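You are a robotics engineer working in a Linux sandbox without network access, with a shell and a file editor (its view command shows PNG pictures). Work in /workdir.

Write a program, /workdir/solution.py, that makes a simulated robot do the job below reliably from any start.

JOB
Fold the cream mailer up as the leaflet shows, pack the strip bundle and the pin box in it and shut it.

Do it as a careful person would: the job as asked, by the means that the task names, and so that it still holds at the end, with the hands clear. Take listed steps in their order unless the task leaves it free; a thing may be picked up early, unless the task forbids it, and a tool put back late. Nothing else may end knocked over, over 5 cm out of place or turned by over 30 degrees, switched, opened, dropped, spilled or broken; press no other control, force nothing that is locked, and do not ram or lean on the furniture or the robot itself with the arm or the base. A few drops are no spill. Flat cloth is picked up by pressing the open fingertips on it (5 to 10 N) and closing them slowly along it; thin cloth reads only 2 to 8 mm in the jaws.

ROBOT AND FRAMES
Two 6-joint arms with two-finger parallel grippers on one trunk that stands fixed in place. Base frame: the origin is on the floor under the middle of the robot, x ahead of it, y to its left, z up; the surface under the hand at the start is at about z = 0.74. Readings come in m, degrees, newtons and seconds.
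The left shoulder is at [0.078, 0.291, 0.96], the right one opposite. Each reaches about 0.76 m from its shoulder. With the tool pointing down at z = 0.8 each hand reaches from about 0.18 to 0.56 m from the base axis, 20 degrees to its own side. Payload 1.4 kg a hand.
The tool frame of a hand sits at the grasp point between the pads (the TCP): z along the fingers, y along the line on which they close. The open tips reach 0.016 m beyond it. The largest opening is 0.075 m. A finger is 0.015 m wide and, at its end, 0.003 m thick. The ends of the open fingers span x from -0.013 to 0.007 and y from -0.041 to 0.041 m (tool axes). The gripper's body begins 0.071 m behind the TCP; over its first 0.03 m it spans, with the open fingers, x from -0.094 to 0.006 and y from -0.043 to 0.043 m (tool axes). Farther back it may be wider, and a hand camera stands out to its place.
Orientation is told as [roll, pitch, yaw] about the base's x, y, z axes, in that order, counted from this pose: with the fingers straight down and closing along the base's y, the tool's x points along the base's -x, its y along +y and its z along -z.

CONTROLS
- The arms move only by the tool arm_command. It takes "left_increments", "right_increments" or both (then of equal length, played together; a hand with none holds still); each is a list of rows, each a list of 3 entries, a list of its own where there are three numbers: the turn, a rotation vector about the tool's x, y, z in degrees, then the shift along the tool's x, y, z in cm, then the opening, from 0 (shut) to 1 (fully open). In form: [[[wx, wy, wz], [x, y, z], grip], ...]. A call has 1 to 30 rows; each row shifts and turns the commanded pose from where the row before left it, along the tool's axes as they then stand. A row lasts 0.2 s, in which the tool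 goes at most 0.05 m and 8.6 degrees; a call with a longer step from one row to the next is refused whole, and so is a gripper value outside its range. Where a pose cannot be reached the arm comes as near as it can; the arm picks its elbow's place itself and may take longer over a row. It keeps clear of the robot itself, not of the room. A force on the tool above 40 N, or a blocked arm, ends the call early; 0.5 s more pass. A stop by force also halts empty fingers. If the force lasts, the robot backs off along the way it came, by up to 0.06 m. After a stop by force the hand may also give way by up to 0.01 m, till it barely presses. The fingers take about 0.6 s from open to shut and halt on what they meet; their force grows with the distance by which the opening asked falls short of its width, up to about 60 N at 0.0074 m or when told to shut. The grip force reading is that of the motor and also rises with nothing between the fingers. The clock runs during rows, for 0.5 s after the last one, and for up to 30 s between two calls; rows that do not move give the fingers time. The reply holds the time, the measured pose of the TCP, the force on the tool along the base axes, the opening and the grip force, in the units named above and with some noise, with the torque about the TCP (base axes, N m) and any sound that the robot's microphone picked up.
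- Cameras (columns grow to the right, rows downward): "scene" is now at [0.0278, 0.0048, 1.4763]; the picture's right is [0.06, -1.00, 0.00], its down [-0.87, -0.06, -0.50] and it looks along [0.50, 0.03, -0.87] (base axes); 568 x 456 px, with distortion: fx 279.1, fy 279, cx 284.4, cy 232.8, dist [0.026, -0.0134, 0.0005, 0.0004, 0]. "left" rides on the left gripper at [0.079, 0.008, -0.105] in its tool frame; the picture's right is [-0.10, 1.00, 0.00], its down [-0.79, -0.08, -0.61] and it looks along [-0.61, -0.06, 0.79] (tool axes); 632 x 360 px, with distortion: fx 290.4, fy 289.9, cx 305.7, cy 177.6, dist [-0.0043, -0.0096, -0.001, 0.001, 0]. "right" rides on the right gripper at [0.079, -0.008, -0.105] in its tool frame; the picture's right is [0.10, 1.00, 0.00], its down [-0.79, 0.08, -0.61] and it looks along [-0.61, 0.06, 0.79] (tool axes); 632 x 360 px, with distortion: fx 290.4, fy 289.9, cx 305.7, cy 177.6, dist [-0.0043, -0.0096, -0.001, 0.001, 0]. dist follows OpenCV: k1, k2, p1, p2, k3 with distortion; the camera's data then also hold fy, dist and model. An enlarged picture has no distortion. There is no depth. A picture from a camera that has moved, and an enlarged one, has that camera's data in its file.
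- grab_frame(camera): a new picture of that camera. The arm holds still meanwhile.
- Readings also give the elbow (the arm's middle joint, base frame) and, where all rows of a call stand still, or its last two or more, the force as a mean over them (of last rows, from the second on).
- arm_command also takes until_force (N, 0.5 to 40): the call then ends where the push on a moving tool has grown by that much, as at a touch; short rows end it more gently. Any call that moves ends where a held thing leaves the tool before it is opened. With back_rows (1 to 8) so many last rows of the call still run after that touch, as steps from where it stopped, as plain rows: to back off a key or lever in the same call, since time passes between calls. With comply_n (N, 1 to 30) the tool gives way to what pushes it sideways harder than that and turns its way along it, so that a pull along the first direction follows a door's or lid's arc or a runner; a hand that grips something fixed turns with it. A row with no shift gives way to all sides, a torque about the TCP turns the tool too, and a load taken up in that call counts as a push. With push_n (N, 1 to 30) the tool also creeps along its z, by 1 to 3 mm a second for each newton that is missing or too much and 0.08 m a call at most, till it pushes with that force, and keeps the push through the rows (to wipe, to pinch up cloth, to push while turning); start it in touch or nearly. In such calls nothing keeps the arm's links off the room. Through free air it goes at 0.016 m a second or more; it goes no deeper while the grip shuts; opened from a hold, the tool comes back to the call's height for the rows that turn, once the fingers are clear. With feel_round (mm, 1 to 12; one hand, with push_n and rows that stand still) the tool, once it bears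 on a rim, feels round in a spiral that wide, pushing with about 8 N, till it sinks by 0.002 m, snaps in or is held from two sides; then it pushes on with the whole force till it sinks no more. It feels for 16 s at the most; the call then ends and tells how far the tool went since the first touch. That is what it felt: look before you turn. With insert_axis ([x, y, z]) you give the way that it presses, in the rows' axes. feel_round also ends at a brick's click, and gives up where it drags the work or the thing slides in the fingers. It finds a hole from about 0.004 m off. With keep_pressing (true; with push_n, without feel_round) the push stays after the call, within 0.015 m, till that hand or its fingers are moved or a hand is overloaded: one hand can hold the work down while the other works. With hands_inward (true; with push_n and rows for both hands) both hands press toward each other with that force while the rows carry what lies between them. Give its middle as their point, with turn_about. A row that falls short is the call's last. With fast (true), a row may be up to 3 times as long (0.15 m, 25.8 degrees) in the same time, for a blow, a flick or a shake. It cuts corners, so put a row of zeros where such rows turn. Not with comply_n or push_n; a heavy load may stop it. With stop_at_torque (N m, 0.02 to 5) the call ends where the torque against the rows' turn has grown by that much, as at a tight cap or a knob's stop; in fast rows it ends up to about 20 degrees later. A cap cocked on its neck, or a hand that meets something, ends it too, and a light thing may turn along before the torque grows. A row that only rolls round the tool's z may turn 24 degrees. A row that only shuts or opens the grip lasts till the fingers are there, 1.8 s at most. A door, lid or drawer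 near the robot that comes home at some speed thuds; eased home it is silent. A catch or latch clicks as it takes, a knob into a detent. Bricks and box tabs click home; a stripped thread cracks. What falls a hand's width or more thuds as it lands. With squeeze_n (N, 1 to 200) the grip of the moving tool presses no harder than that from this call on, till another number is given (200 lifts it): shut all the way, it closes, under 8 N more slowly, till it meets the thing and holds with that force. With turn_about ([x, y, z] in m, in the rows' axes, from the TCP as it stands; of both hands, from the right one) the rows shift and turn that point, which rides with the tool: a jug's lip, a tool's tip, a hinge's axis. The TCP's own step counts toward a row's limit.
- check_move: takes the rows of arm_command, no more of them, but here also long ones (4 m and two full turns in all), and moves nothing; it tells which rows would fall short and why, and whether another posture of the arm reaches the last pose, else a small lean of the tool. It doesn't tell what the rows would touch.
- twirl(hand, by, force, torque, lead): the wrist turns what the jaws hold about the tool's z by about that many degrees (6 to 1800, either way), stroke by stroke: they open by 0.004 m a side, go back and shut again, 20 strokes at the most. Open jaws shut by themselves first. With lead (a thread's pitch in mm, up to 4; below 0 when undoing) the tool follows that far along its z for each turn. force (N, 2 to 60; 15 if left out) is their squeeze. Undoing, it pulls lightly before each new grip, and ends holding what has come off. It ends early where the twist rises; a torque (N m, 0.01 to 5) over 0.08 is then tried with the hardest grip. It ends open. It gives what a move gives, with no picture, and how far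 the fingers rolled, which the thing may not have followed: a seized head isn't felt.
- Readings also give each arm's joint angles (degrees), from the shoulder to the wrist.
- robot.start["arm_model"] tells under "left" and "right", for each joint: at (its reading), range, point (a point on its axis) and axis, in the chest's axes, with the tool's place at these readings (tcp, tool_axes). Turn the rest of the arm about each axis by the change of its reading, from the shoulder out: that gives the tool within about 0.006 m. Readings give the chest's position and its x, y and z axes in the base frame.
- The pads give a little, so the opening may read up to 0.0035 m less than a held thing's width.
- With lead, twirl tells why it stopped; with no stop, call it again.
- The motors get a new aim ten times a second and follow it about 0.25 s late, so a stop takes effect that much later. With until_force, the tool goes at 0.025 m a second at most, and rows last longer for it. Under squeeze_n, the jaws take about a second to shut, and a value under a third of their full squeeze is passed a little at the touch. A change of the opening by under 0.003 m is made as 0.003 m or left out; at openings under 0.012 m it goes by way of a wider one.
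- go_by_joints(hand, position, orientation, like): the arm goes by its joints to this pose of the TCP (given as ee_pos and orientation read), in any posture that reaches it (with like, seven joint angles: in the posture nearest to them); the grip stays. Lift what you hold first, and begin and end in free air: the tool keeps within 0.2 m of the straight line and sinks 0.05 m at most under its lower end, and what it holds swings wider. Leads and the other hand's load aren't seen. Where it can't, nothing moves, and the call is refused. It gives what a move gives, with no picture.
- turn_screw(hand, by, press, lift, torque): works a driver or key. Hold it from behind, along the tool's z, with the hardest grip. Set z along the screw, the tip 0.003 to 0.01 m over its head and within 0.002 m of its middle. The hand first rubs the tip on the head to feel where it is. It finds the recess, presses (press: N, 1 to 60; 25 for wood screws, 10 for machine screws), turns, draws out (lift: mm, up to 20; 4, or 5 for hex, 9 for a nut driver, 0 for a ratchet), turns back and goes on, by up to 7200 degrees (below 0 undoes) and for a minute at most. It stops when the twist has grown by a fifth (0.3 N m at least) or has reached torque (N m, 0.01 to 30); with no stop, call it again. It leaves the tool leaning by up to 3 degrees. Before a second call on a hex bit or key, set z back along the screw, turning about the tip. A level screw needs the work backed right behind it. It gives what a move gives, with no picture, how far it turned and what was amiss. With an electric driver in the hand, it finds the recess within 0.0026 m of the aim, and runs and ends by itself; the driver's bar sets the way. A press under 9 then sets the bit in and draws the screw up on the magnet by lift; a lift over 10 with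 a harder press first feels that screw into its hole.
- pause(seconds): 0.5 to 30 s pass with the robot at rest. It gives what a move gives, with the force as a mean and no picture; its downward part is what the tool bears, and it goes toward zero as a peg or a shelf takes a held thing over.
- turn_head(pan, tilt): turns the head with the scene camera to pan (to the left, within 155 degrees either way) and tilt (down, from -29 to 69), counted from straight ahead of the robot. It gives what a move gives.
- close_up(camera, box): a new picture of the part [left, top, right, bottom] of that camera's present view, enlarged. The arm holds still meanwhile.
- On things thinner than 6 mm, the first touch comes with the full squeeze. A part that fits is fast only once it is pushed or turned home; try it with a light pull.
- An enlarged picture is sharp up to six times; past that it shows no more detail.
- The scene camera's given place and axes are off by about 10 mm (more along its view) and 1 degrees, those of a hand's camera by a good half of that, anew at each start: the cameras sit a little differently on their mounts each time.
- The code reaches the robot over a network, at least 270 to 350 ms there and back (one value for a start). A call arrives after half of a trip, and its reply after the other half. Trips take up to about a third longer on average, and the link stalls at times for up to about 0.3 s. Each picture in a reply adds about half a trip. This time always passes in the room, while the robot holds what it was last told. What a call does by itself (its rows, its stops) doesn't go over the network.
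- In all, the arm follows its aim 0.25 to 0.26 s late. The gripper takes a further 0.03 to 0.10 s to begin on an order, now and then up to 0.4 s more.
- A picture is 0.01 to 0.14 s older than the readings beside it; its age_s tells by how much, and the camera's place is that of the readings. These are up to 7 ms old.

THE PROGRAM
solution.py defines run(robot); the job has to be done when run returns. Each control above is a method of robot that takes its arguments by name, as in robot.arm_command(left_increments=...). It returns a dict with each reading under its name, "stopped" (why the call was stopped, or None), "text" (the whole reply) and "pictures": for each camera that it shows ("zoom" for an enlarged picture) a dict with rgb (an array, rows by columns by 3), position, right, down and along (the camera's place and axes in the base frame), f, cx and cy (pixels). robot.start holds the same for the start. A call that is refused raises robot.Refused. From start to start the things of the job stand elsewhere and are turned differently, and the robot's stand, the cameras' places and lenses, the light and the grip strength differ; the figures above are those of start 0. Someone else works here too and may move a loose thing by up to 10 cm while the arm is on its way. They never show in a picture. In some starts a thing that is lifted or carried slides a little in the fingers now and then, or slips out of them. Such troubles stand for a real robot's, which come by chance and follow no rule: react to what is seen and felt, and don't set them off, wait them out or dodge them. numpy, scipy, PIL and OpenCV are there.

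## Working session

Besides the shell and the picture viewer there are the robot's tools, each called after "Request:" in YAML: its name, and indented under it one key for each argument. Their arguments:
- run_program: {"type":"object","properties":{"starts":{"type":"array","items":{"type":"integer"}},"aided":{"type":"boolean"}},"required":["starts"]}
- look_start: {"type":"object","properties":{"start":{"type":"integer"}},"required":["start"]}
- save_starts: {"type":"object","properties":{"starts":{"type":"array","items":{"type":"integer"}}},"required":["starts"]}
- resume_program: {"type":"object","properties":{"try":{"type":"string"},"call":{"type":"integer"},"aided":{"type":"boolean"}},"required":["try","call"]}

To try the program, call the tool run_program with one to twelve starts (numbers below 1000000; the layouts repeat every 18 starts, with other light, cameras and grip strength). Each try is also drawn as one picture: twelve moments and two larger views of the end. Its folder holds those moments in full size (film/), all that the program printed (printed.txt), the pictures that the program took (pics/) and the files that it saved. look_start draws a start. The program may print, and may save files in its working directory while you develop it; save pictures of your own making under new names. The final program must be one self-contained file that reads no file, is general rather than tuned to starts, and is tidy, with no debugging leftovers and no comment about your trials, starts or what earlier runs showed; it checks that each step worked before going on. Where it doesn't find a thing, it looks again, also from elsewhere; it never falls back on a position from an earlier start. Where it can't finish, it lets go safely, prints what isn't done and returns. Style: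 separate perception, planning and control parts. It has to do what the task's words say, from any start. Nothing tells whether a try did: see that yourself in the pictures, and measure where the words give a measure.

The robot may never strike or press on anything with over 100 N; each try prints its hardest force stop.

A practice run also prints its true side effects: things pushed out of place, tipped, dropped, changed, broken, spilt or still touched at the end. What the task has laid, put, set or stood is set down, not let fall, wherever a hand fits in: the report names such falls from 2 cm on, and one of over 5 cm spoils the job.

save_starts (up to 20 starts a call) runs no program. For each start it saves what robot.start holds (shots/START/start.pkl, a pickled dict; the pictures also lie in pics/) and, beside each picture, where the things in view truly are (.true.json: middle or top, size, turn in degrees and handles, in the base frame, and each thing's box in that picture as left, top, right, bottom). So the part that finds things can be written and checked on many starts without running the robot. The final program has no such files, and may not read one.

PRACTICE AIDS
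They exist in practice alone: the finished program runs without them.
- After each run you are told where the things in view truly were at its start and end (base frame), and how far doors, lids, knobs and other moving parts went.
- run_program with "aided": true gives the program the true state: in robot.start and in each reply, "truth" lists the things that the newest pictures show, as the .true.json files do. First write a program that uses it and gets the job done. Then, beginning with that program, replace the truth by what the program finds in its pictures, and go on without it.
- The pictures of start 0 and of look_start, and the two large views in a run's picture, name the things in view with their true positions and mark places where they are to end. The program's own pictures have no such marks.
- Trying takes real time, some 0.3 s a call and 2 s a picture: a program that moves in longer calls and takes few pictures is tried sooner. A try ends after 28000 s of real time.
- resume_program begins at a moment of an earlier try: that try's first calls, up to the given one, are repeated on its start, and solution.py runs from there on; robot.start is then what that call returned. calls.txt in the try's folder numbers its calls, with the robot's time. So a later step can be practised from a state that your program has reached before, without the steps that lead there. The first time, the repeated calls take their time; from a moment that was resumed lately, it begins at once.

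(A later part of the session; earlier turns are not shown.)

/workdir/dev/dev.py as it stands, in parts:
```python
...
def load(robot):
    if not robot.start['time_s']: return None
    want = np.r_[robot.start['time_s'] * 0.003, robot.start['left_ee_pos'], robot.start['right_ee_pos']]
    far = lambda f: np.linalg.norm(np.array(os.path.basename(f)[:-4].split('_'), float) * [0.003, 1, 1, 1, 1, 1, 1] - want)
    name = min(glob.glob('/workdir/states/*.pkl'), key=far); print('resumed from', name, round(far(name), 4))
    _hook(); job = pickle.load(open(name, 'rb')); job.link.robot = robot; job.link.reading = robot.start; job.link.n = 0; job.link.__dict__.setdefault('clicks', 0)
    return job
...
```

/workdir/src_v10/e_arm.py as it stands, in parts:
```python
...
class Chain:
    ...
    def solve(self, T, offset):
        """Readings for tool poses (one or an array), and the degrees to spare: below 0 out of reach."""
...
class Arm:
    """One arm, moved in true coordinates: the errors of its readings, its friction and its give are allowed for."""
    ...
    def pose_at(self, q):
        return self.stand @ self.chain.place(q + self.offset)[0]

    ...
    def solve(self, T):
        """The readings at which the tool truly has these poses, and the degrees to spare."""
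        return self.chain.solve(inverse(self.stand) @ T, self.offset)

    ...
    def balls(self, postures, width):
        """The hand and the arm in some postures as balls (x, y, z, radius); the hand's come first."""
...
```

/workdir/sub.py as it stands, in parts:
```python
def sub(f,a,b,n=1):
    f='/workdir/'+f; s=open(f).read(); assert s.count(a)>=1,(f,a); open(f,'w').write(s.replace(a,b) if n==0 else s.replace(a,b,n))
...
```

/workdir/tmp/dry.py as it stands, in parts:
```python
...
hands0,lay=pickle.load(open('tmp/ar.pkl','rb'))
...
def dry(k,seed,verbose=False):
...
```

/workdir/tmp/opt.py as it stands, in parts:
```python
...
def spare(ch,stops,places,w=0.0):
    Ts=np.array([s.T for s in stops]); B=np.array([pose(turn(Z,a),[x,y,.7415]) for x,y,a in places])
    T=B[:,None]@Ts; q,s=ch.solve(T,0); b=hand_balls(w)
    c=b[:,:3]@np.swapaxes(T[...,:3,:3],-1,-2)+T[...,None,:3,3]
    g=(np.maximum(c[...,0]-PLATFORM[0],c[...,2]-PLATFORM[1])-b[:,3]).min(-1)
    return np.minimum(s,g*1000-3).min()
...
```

```bash
cd /workdir; cat dev/dev.py dev/s1.py tmp/dry.py tmp/real.py tmp/marg.py mk.sh brief.sh last.sh ck.sh sub.py lib.py tools.py
```

```text
# ---- development helpers
import pickle, os, glob, sys, types, builtins, traceback
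class _Mod(types.ModuleType):
    def __getattr__(self, k):
        try: return globals()[k]
        except KeyError: raise AttributeError(k)
def _hook():
    sys.modules['<run_path>'] = _Mod('<run_path>')
if __name__ == '<run_path>':
    def print(*a, **k):
        with open('log.txt', 'a') as f: builtins.print(*a, file=f, **k)
else: _hook()
def dump(x, name): _hook(); pickle.dump(x, open(name, 'wb'))
np.set_printoptions(precision=2, suppress=True, linewidth=200)
TRUE = {'front': 'front wall', 'back': 'back wall', 'lid': 'lid', 'tuck': 'tuck flap'}
for _t, _w in (('+', 'right'), ('-', 'left')):
    TRUE.update({'ear_f' + _t: _w + ' front ear', 'ear_b' + _t: _w + ' back ear', 'outer' + _t: _w + ' outer wall', 'top' + _t: _w + ' wall top', 'inner' + _t: _w + ' inner wall', 'wing' + _t: _w + ' lid wing'})
def things(reply): return {t['name'].replace('cream mailer ', ''): t for t in reply.get('truth', [])}
def true_angles(reply):
    t = things(reply); return {k: t[n]['now'] for k, n in TRUE.items() if n in t}
def true_pose(reply):
    m = things(reply)['cream mailer']; return pose(turn(Z, m['yaw']), np.r_[m['centre'][:2], 0.7415])
def overlay(mailer, view, scale=1):
    im = cv2.resize(view.rgb, None, fx=scale, fy=scale, interpolation=cv2.INTER_CUBIC).copy()
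    im[cv2.resize(view.hidden.astype(np.uint8), None, fx=scale, fy=scale) > 0, 2] = 90
    e = seek_edges(mailer, view, 2)
    for p, good in zip((e.uv + 0.5) * scale - 0.5, e.found & (np.abs(e.offsets) < 1.5)):
        cv2.circle(im, tuple(np.rint(p * 8).astype(int)), 9, (0, 200, 0) if good else (255, 0, 0), -1, cv2.LINE_AA, 3)
    return im
_call = Link.call
def _logged(self, name, **kw):
    r = _call(self, name, **kw); self.n = getattr(self, 'n', 0) + 1
    if 'truth' in r: self.truth = r
    for l in r['text'].split('\n'):
        k = l.split(':')[0]
        if name in ('arm_command', 'pause', 'go_by_joints') and not any(k.endswith(e) for e in ('time_s', 'ee_pos', 'orientation', 'wrist_force', 'mean force', 'torque', 'width', 'gripper_force', 'joint angles', 'elbow', 'z of', 'chest position', 'chest axes', 'tilt', 'pressing with')): print('   #', self.n, l[:250])
    return r
Link.call = _logged
HIDE = set()
def ang(link, *names):
    a = {k: v for k, v in true_angles(link.truth).items() if k not in HIDE}; m = things(link.truth).get('cream mailer')
    return ' '.join(f'{k}={v:.0f}' for k, v in a.items() if (k in names if names else abs(v) > 0.7)) + (f" | {m['centre']} {m['yaw']} t{m['tilt']}" if m else '')
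def show(arm, tag=''):
    d = untwist(arm.pose(), arm.pose_at(arm.wanted), carried(arm.pose(), TIP))
    print(f'{arm.link.n:3d} {tag:10s} miss', (d[3:] * 1000).round(1), np.degrees(d[:3]).round(1), 'F', arm.read('wrist_force'), 'w', arm.read('width'), 'g', arm.read('gripper_force'), ang(arm.link))
def _key(r): return '/workdir/states/%.1f_%s.pkl' % (r['time_s'], '_'.join('%.4f' % x for x in list(r['left_ee_pos']) + list(r['right_ee_pos'])))
def save(job, tag):
    link = job.link; link.call('pause', seconds=0.5); robot = link.robot; link.robot = None
    reading, truth = link.reading, link.__dict__.pop('truth', None); head = job.eyes.head
    for k in ('rgb', 'smooth', 'light', 'tint', 'redness', 'warm', 'card', 'blue'): setattr(head, k, None)
    dump(job, _key(reading)); link.robot = robot
    if truth: link.truth = truth
    print(f'== checkpoint {tag}: call {link.n}', os.path.basename(_key(reading)))
def load(robot):
    if not robot.start['time_s']: return None
    want = np.r_[robot.start['time_s'] * 0.003, robot.start['left_ee_pos'], robot.start['right_ee_pos']]
    far = lambda f: np.linalg.norm(np.array(os.path.basename(f)[:-4].split('_'), float) * [0.003, 1, 1, 1, 1, 1, 1] - want)
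    name = min(glob.glob('/workdir/states/*.pkl'), key=far); print('resumed from', name, round(far(name), 4))
    _hook(); job = pickle.load(open(name, 'rb')); job.link.robot = robot; job.link.reading = robot.start; job.link.n = 0; job.link.__dict__.setdefault('clicks', 0)
    return job
VERBOSE, FIX = [False], [False]
_play = Job.play
def _shown(self, arm, stops, **kw):
    _play(self, arm, stops, **kw)
    if VERBOSE[0]: show(arm, arm.side[0] + ' ' + sys._getframe(1).f_code.co_name[:8])
Job.play = _shown
def slim(v):
    return dict(jpg=cv2.imencode('.png', v.rgb)[1], hidden=np.packbits(v.hidden), **{k: getattr(v, k).copy() for k in ('told', 'T', 'f', 'c', 'dist', 'spread')}, tint=getattr(v, 'tt', 0))
def fat(d):
    T = d['told']; v = View(dict(rgb=cv2.imdecode(d['jpg'], 1), right=T[:3, 0], down=T[:3, 1], along=T[:3, 2], position=T[:3, 3], f=d['f'][0], fy=d['f'][1], cx=d['c'][0], cy=d['c'][1], dist=d['dist']))
    v.T, v.spread = d['T'].copy(), d['spread']; v.hidden = np.unpackbits(d['hidden'])[:v.hidden.size].reshape(v.hidden.shape) > 0
    return v.weigh(d['tint'])
_masked = Eyes.masked
def _kept(self, view, camera):
    v = _masked(self, view, camera); v.tt = self.tints[camera]; KEPT.append((v, slim(v)))
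    r = self.link.reading
    TRUTHS.update(things(getattr(self.link, 'truth', {})))
    return v
KEPT, TRUTHS = [], {}
Eyes.masked = _kept
def true_box(eyes):
    if 'cream mailer' not in TRUTHS: return None
    t = {'truth': [dict(v, name=k) for k, v in TRUTHS.items()]}
    return Mailer(getattr(eyes, 'G', np.eye(4)) @ true_pose(t), {**eyes.box.angles, **true_angles(t)})
_look = Eyes.look
def _looked(self, arm=None, free=None):
    m = self.box; m = Mailer(m.T, m.angles); KEPT.clear(); TRUTHS.clear(); far = _look(self, arm, free); r = self.box; t = true_box(self)
    err = (untwist(r.T, t.T, t.T[:3, 3]) / spread(1, 1))[2:5].round(1) if t else ''
    known = true_angles({'truth': [dict(v, name=k) for k, v in TRUTHS.items()]})
    off = {k: v for k, v in known.items() if k not in (free or {}) and abs(v - r.angles[k]) > 5}
    print(f'{self.link.n:3d}  look {arm.side[0] if arm else "-"}', *[f'{a}/{b}' for a, b in r.support], f'moved {far * 1000:.0f} err', err, ' '.join(f'{n}={r.angles[n]:.0f}({known.get(n, np.nan):.0f})' for n in free or {}), '|', ' '.join(f'{n}={r.angles[n]:.0f}({v:.0f})' for n, v in off.items()))
    dump((dict(T=m.T, angles=m.angles), [d for v, d in KEPT], free, t and dict(T=t.T, angles=t.angles, known=known), sys._getframe(1).f_code.co_name + '/' + sys._getframe(2).f_code.co_name), f'look_{self.link.n:03d}.pkl')
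    if FIX[0] and t and (apart(t.T, r.T) > .006 or any(abs(known.get(k, r.angles[k]) - r.angles[k]) > 5 for k in free or {})):
        print('     FIXED'); self.box = Mailer(t.T if apart(t.T, r.T) > .006 else r.T, {**r.angles, **{k: known[k] for k in free or {} if k in known}}); far = apart(m.T, self.box.T)
    return far
Eyes.look = _looked
_survey = Eyes.survey
def _surveyed(self, pan):
    TRUTHS.clear(); _survey(self, pan); t = true_box(self)
    if t: self.G = self.box.T @ inverse(t.T)
    print('survey', self.box.support, spot_of(self.box.T), 'front', round(self.around.front, 3), [item_err(self, n) for n in ITEMS])
Eyes.survey = _surveyed
def item_err(eyes, n):
    if n not in TRUTHS: return None
    t = TRUTHS[n]; T = eyes.items[n]
    return (*((T[:3, 3] - carried(eyes.G, t['centre'])) * 1000).round().astype(int).tolist(), round((heading(T[:3, 0]) - heading(eyes.G[:3, 0]) - t['yaw'] + 90) % 180 - 90))
_find = Eyes.find
def _found(self, name, arm=None):
    KEPT.clear(); TRUTHS.clear()
    try: T = _find(self, name, arm)
    finally: dump((name, [d for v, d in KEPT], dict(TRUTHS), getattr(self, 'G', None)), f'find_{self.link.n:03d}.pkl')
    print(f'{self.link.n:3d}  find', name, len(KEPT), spot_of(T), item_err(self, name)); return T
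Eyes.find = _found
_place = Planner.place
def _placed(self, work):
    T, c = _place(self, work); print('     place', spot_of(T).round(3).tolist(), round(float(c)), 'strain', round(float(self.strain(work)(spot_of(T))))); return T, c
Planner.place = _placed
_cal = Job.calibrate
def _calibrated(self, arm):
    try: _cal(self, arm)
    finally: print('   cal', arm.side, arm.offset.round(1), (untwist(arm.stand, np.eye(4), arm.base + Z) / spread(1, 1)).round(1))
Job.calibrate = _calibrated
def snap(job, r=.2): job.eyes.from_head(job.box.at(0, 20, 40), r)
def trouble(job, e):
    print('TROUBLE', e, [f'{f.name}:{f.lineno}' for f in traceback.extract_tb(e.__traceback__) if not f.name.startswith('_')])
    if job.box: snap(job, .3); print('    ', ang(job.link) if hasattr(job.link, 'truth') else '', [a.read('width').item() for a in job.link.arms])
_clear = Job.clear
def _cleared(self):
    e = sys.exc_info()[1]
    if e: trouble(self, e)
    _clear(self)
Job.clear = _cleared
def steps(robot, last=99, verbose=(), fix=False, retry=True):
    job = load(robot) or Job(robot); FIX[0] = fix
    for k, step in list(enumerate(job.steps()))[getattr(job, 'next', 0):last + 1]:
        print(f'--- {k} {step.text}  t={job.link.reading["time_s"]:.0f}'); VERBOSE[0] = k in verbose
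        if retry:
            if not job.attempt(step): print('GAVE UP'); return job
        else:
            try: step.action()
            except Trouble as e: trouble(job, e); return job
        job.next = k + 1; save(job, k)
    print('END', ang(job.link) if hasattr(job.link, 'truth') else '', job.link.reading['time_s'])
    return job
_drive = Link.drive
CHUNK = [0, None, ()]
def _chunked(self, orders, **kw):
    n, job, names = CHUNK
    if not n or sys._getframe(1).f_code.co_name == 'swing': return _drive(self, orders, **kw)
    total = len(next(iter(orders.values()))[0])
    for i in range(0, total, n):
        _drive(self, {a: (q[i:i + n], w[i:i + n]) for a, (q, w) in orders.items()}, **kw)
        t = things(self.truth); B = job.eyes.G @ true_pose(self.truth) if 'cream mailer' in t else job.box.T
        tips = ' '.join(f'{a.side[0]}{(carried(inverse(B) @ a.pose(), TIP) * 1000).round().astype(int)} w{a.read("width") * 1000:.0f} F{(B[:3, :3].T @ a.read("wrist_force")).round().astype(int)}' for a in self.arms if a in orders)
        print(f'{self.n:3d}', tips, ang(self, *names).split('|')[0], 'box', (untwist(B, job.box.T, B[:3, 3]) / spread(1, 1))[2:5].round().astype(int), 't', t.get('cream mailer', {}).get('tilt'))
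Link.drive = _chunked
def chunk(job, n, *names): CHUNK[:] = n, job, names
def run(robot):
    steps(robot, 99, verbose=range(99), fix=False)
"""dry run of the whole job on the 18 layouts with a perfect robot; argv: layouts, noise seeds"""
from lib import *
import lib,sys,time,copy
G=lib.__dict__
hands0,lay=pickle.load(open('tmp/ar.pkl','rb'))
Planner.place=lib._place; Job.play=lib._play
class FakeLink:
    def __init__(s): s.arms=[]; s.n=0; s.clicks=0; s.t=0; s.reading={}; s.gap=(9,None)
    def call(s,name,**k): s.n+=1; s.t+=k.get('seconds',1)
    def drive(s,orders,**o):
        s.n+=1; s.clicks+=2
        for arm,(q,w) in orders.items():
            arm.width=float(np.clip(w[-1],0,OPEN)); s.reading[arm.side+'_width']=arm.width
            B=arm.balls(q,arm.width); C=s.around.clearance(B[...,:3],low=not(s.picking))-B[...,3]; g=min(C.min(),arm.off_stand(B[:,:-4]).min())
            if g<s.gap[0]: s.gap=(g,[f.name for f in traceback.extract_stack()[2:-2]]+[str(B[np.unravel_index(C.argmin(),C.shape)].round(2))+str(C.argmin()%C.shape[1]) if g==C.min() else 'stand'])
        s.t+=.2*len(w)+1
Arm.angles=lambda s: s.wanted
def dry(k,seed,verbose=False):
    rng=np.random.default_rng(seed); S,T,its=lay[k]
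    job=Job.__new__(Job); job.link=L=FakeLink(); L.around=S; L.picking=False; job.hands=copy.deepcopy(hands0); job.left,job.right=job.hands[-1],job.hands[1]
    for a in job.hands.values(): a.link=L; L.arms.append(a); a.load=np.zeros((0,4)); a.width=OPEN; a.adrift=False
    job.eyes=E=Eyes(L); E.box=Mailer(T); E.around=S; E.items=dict(its); job.grips={}; job.planner=None
    for n,v in dict(done=set(),packed=set(),pans=[12,0,25]).items(): setattr(job,n,v)
    def look(arm=None,ranges=None):
        L.t+=2; E.box.T=swung(Z,rng.normal()*.7*(seed>0),E.box.T[:3,3])@shifted(E.box.T,rng.normal(size=3)*[.003,.003,0]*(seed>0))
        a=E.box.angles
        if ranges and 'ear_b+' in ranges and a['ear_b+']>50: a['back']=68+rng.normal()*2*(seed>0)
        for n in ranges or {}:
            if n[:3] in('ear','win') and a[n]>50: a[n]=93
        return 0.
    E.look=look; E.find=lambda name,arm=None: E.items[name]
    def gripped(arm,what): job.grips[arm]=what
    job.gripped=gripped
    for a in job.hands.values(): job.park(a)
    job.planner=Planner(job.hands,S); L.gap=(9,None); out=''
    for i,(text,_,step) in enumerate(job.steps()):
        args=step.args
        if i==0: continue
        L.picking='pack' in text
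        try:
            if 'calibrate' in text:
                for P in lookouts(args[0],job.box,job.room(args[0])): job.go(args[0],Stop(P,OPEN))
                job.park(args[0])
            else: step()
        except Trouble as e:
            return job,f'FAIL {i} {e} '+' '.join(f'{f.name}:{f.lineno}' for f in traceback.extract_tb(e.__traceback__)[1:])+f' {spot_of(job.box.T)}'
    return job,f'ok calls {L.n} t {L.t:.0f}'
if __name__=='__main__':
    ks=eval(sys.argv[1]); seeds=eval(sys.argv[2])
    for k in ks:
        for seed in seeds:
            t0=time.time(); job,r=dry(k,seed); g=job.link.gap
            print(k,seed,r,'| gap %.0f'%(g[0]*1000),'/'.join(g[1][-3:]),'%.0fs'%(time.time()-t0),flush=True)
"""collect real calibrations and maps: tmp/real.pkl = {start: (hands, around, T, items)}"""
from lib import *
import re,os
out=pickle.load(open('tmp/real.pkl','rb')) if os.path.exists('tmp/real.pkl') else {}
for d in sorted(glob.glob('runs/*')):
    if int(d[5:8])<73 or not os.path.exists(d+'/log.txt'): continue
    ck=dict(re.findall(r'== checkpoint (\d+): call \d+ (\S+)',open(d+'/log.txt').read()))
    if '0' in ck and '3' in ck:
        a,b=[pickle.load(open('states/'+ck[k],'rb')) for k in '03']
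        for h in b.hands.values(): h.link=None
        out[int(d.split('start')[1])]=(b.hands,a.eyes.around,a.box.T,a.eyes.items)
pickle.dump(out,open('tmp/real.pkl','wb'))
for k,(h,S,T,_) in sorted(out.items()): print(k,'front %.3f'%S.front,spot_of(T),[(untwist(a.stand,np.eye(4),a.base+Z)/spread(1,1))[3:].round().tolist() for a in h.values()],h[-1].offset.round(1))
from lib import *
import sys,lib
Planner.place=lib._place
R=pickle.load(open('tmp/real.pkl','rb')); ims=[]
for k in (0,4,10,16,15,17):
    h,S,T,its=R[k]; P=Planner(h,S); w=wall_work(); G,c=P.place(w); a=h[-1]
    Ts=G@np.array([s.T for s in w.stops[-1]])
    cloud=carried(G,np.vstack(Mailer(np.eye(4)).slabs()))
    print(k,spot_of(G),round(c),'clear %.0f'%(S.clearance(cloud).min()/MM),'reach',a.solve(Ts)[1].round().astype(int),'lee',a.leeway(Ts,S).round().astype(int))
    print('    q',a.solve(Ts[-1])[0].round(), [ (b,round(float(a.solve(G@lid_fork(b).T)[1]))) for b in range(48,157,12)])
    im=np.dstack([(S.to_tall<0)*255,(S.to_low<0)*255,S.marks*120]).astype(np.uint8); im[S.cells(cloud)]=255; im[int((S.front-.1)/.004)]=(0,200,200)
    ims.append(cv2.resize(im[:170,80:330][::-1,::-1],None,fx=1.7,fy=1.7,interpolation=0))
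print(a.chain.limits.tolist()); grid(ims,3)
#!/bin/bash
# mk.sh [experiment]: build solution.py (with dev helpers if an experiment is named)
cd /workdir
if [ -n "$1" ]; then cat src/*.py dev/dev.py dev/$1.py > solution.py; else cat src/*.py > solution.py; fi
python3 -m py_compile solution.py && echo built
#!/bin/bash
# brief.sh [run]: troubles of the newest run(s)
cd /workdir; p=${1:-$(ls runs | tail -1 | cut -d_ -f1)}
for d in runs/${p}_*; do echo "=== $d"; awk '/^--- /{s=$0} /TROUBLE/{print s; print; getline; print; next} /GAVE UP|^END|while clearing|Error/{print}' $d/log.txt | cut -c1-${W:-220} | head -${N:-14}; grep -A8 Traceback $d/printed.txt | tail -6 | cut -c1-200; done
#!/bin/bash
# last.sh [n]: log of the newest run(s)
cd /workdir; p=$(ls runs | tail -1 | cut -d_ -f1); for d in runs/${p}_*; do echo "=== $d"; cut -c1-${W:-200} $d/log.txt | sed 's/ [^ ]*pkl$//' | grep -v '^== ch' | tail -${1:-100}; tail -${2:-3} $d/printed.txt | cut -c1-250; done
#!/bin/bash
# ck.sh: checkpoints of the newest run as resume call numbers
cd /workdir; for d in runs/$(ls runs | tail -1 | cut -d_ -f1)_*; do echo $d $(grep "== checkpoint" $d/log.txt | sed 's/== checkpoint //; s/ [^ ]*pkl$//; s/ call //') " first call: $(head -1 $d/calls.txt)  pauses: $(grep pause $d/calls.txt | tail -12 | cut -d' ' -f1 | tr '\n' ' ')"; done
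def sub(f,a,b,n=1):
    f='/workdir/'+f; s=open(f).read(); assert s.count(a)>=1,(f,a); open(f,'w').write(s.replace(a,b) if n==0 else s.replace(a,b,n))
def cut(f,a,b,new=''):
    f='/workdir/'+f; s=open(f).read(); i=s.index(a); j=s.index(b,i+1) if b else len(s); open(f,'w').write(s[:i]+new+s[j:])
import glob as _g
for _f in sorted(_g.glob('/workdir/src/*.py'))+['/workdir/dev/dev.py']: exec(compile(open(_f).read(),_f,'exec'))
def grid(ims,cols,out='/workdir/tmp/a.png'):
    h=max(i.shape[0] for i in ims); w=max(i.shape[1] for i in ims); W=np.zeros((h*((len(ims)+cols-1)//cols),w*cols,3),np.uint8)
    for k,i in enumerate(ims): W[k//cols*h:k//cols*h+i.shape[0],k%cols*w:k%cols*w+i.shape[1]]=i
    cv2.imwrite(out,W[...,::-1])
def state(run,k):
    """the job as pickled at checkpoint k of a run"""
    d=glob.glob(f'/workdir/runs/{run}*')[0]; L=open(d+'/log.txt').read()
    n=re.search(rf'checkpoint {k}: call \d+ (\S+)',L)
    _hook(); return pickle.load(open('/workdir/states/'+n.group(1),'rb'))
import sys,glob,os
from PIL import Image, ImageDraw
def sheet(files,out='tmp/a.png',cols=3,scale=1.0):
    ims=[Image.open(f).convert('RGB') for f in files]
    ims=[i.resize((int(i.width*scale),int(i.height*scale)),Image.LANCZOS) for i in ims]
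    w=max(i.width for i in ims); h=max(i.height for i in ims)
    rows=(len(ims)+cols-1)//cols
    W=Image.new('RGB',(w*min(cols,len(ims)),h*rows))
    for k,(i,f) in enumerate(zip(ims,files)):
        ImageDraw.Draw(i).text((3,3),os.path.basename(f)[:-4],fill=(255,255,0))
        W.paste(i,((k%cols)*w,(k//cols)*h))
    W.save(out)
if __name__=='__main__':
    a=sys.argv[1:]
    cols=3;scale=1.0
    while a and a[0].startswith('-'):
        if a[0]=='-c': cols=int(a[1])
        if a[0]=='-s': scale=float(a[1])
        a=a[2:]
    sheet(a,cols=cols,scale=scale)
```

```bash
cd /workdir; cp -r src src_v11; python3 - <<'E'
from sub import *
sub('tmp/dry.py',"hands0,lay=pickle.load(open('tmp/ar.pkl','rb'))","""hands0,lay=pickle.load(open('tmp/ar.pkl','rb'))
REAL=pickle.load(open('tmp/real.pkl','rb'))
def case(k,seed):
    '''seed 0: the start's own calibration; others: a calibration of another start'''
    same=[s for s in sorted(REAL) if s%18==k]; ks=sorted(REAL)
    h,S,T,its=REAL[same[seed%len(same)]] if same else (REAL[ks[k%len(ks)]][0],*lay[k])
    if seed: h=REAL[ks[np.random.default_rng(seed*100+k).integers(len(ks))]][0]
    return h,S,T,its""")
sub('tmp/dry.py',"S,T,its=lay[k]\n    job","hands0,S,T,its=case(k,seed)\n    job")
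sub('tmp/dry.py',"s.n+=1; s.clicks+=2\n","s.n+=1; s.clicks+=2*(o.get('squeeze_n')==20)\n")
sub('tmp/dry.py',"            B=arm.balls(q,arm.width);","""            sp=arm.solve(arm.pose_at(np.array(q)*0+arm.wanted))[1].min()
            B=arm.balls(q,arm.width);""")
sub('tmp/dry.py',"""            sp=arm.solve(arm.pose_at(np.array(q)*0+arm.wanted))[1].min()
""","")
sub('tmp/dry.py',"Arm.angles=lambda s: s.wanted","""Arm.angles=lambda s: s.wanted
_orders=Arm.orders
def orders(s,stops):
    sp=s.solve(np.array([x.T for x in stops]))[1].min()
    if sp<s.link.spare[0]: s.link.spare=(sp,[f.name for f in traceback.extract_stack()[2:-1] if f.name not in('play','follow','<dictcomp>','<lambda>')])
    return _orders(s,stops)
Arm.orders=orders""")
sub('tmp/dry.py',"s.gap=(9,None)\n","s.gap=(9,None); s.spare=(99,[])\n")
sub('tmp/dry.py',"'%.0fs'%(time.time()-t0)","'| spare %.0f'%job.link.spare[0],'/'.join(job.link.spare[1][-2:])")
E
python3 tmp/real.py; python3 tmp/marg.py
```

```text
0 front 0.188 [  0.3    0.15 -85.85] [[-7.0, -8.0, 1.0], [-13.0, -9.0, 2.0]] [-0.7  0.1  0.6 -1.  -1.   1.4]
3 front 0.236 [0.46 0.09 6.24] [[-8.0, 6.0, 3.0], [10.0, 7.0, 5.0]] [-0.3  0.2  0.3 -1.1  2.2  2. ]
4 front 0.184 [   0.32    0.27 -105.25] [[-4.0, -4.0, 2.0], [-14.0, -11.0, 2.0]] [-0.3 -0.8  1.9 -1.  -1.2  1.8]
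5 front 0.200 [ 0.46  0.24 -4.56] [[-5.0, 1.0, 3.0], [-6.0, 3.0, -1.0]] [-0.6  0.3  0.5 -2.3 -1.4  5.3]
7 front 0.244 [  0.43   0.18 -85.98] [[3.0, -5.0, 0.0], [19.0, -1.0, 2.0]] [-0.8 -0.4  0.8 -0.8 -0.2 -3. ]
9 front 0.244 [  0.45   0.04 -14.48] [[7.0, 0.0, -1.0], [-3.0, -1.0, 4.0]] [ 0.5 -0.6  0.7  0.2  0.2 -4.5]
10 front 0.188 [  0.31   0.18 -24.46] [[-13.0, -2.0, 1.0], [5.0, -2.0, -4.0]] [-0.9 -0.1  0.  -1.7 -1.1 -2.2]
11 front 0.284 [  0.46   0.15 -20.82] [[-25.0, -4.0, 4.0], [10.0, 1.0, 2.0]] [ 0.7  0.1 -0.2 -3.9  3.8 -4.1]
12 front 0.196 [0.4  0.22 9.3 ] [[21.0, 3.0, -2.0], [11.0, -0.0, -1.0]] [-0.3 -0.1  0.8  3.9 -0.  -2.7]
15 front 0.184 [   0.32    0.16 -126.11] [[-14.0, -8.0, 0.0], [4.0, -5.0, 6.0]] [ 0.2 -0.3  0.4 -1.5  0.4  1.2]
16 front 0.188 [  0.36   0.24 -32.84] [[-9.0, 4.0, 3.0], [-10.0, 0.0, 5.0]] [-0.6  0.2  0.6 -1.3 -1.3 -0.1]
17 front 0.228 [ 0.42  0.25 24.26] [[0.0, 0.0, 1.0], [-20.0, 3.0, -1.0]] [ 0.   0.1  0.9  1.9 -0.3  2.3]
0 [0.38 0.21 4.11] 350 clear 12 reach [ 50  55  31  36  47  22  19  39  34  36  41  41  18 -10] lee [ 50  55  31 -10  -5  -1  -8  13 -11 -10  33  33  18 -10]
    q [ 55.  69.  67.  98. 141.  69.] [(48, 41), (60, 43), (72, 39), (84, 40), (96, 44), (108, 42), (120, 33), (132, 21), (144, 7), (156, -10)]
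4 [0.38 0.22 3.67] 319 clear 12 reach [50 58 31 38 48 23 21 40 33 37 40 43 19 -9] lee [ 50  58  31  -5   0   3  -4  17 -10 -10  34  35  19  -9]
    q [ 54.  69.  68.  97. 142.  67.] [(48, 40), (60, 46), (72, 42), (84, 42), (96, 45), (108, 43), (120, 34), (132, 23), (144, 8), (156, -9)]
10 [ 0.4   0.28 -3.87] 42 clear 4 reach [51 52 34 50 46 32 42 35 12 39 19 49 38 19] lee [51 52 34 37 32 28  3 35  4 32 19 49 26 17]
    q [ 48.  53.  98.  69. 152.  54.] [(48, 19), (60, 32), (72, 41), (84, 48), (96, 47), (108, 46), (120, 48), (132, 41), (144, 32), (156, 19)]
16 [ 0.4   0.19 -3.92] 335 clear -4 reach [47 60 31 45 51 23 24 43 32 40 39 47 23 -7] lee [25 55 31 25 20 16 -8 28 -8 14 32 47 23 -7]
    q [ 57.  68.  67.  95. 145.  65.] [(48, 39), (60, 47), (72, 47), (84, 46), (96, 49), (108, 45), (120, 38), (132, 26), (144, 12), (156, -7)]
15 [ 0.39  0.23 -1.73] 266 clear 8 reach [50 58 30 43 46 31 30 37 25 38 31 45 29  2] lee [50 58 30 15 13 11 -8 24 -8 -2 31 45 27  2]
    q [ 52.  61.  82.  86. 145.  62.] [(48, 31), (60, 41), (72, 47), (84, 45), (96, 45), (108, 47), (120, 41), (132, 32), (144, 19), (156, 2)]
17 [  0.45   0.21 -11.29] 0 clear 12 reach [47 51 32 59 58 33 43 47 20 45 26 54 39 18] lee [10 34 32 59 58 33 19 47 20 45 26 54 39 18]
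    q [ 52.  59.  83.  70. 153.  45.] [(48, 26), (60, 38), (72, 47), (84, 52), (96, 55), (108, 55), (120, 53), (132, 41), (144, 32), (156, 18)]
[[-148.0, 173.0], [-88.0, 118.0], [2.0, 175.0], [-88.0, 88.0], [2.0, 178.0], [-118.0, 118.0]]
```

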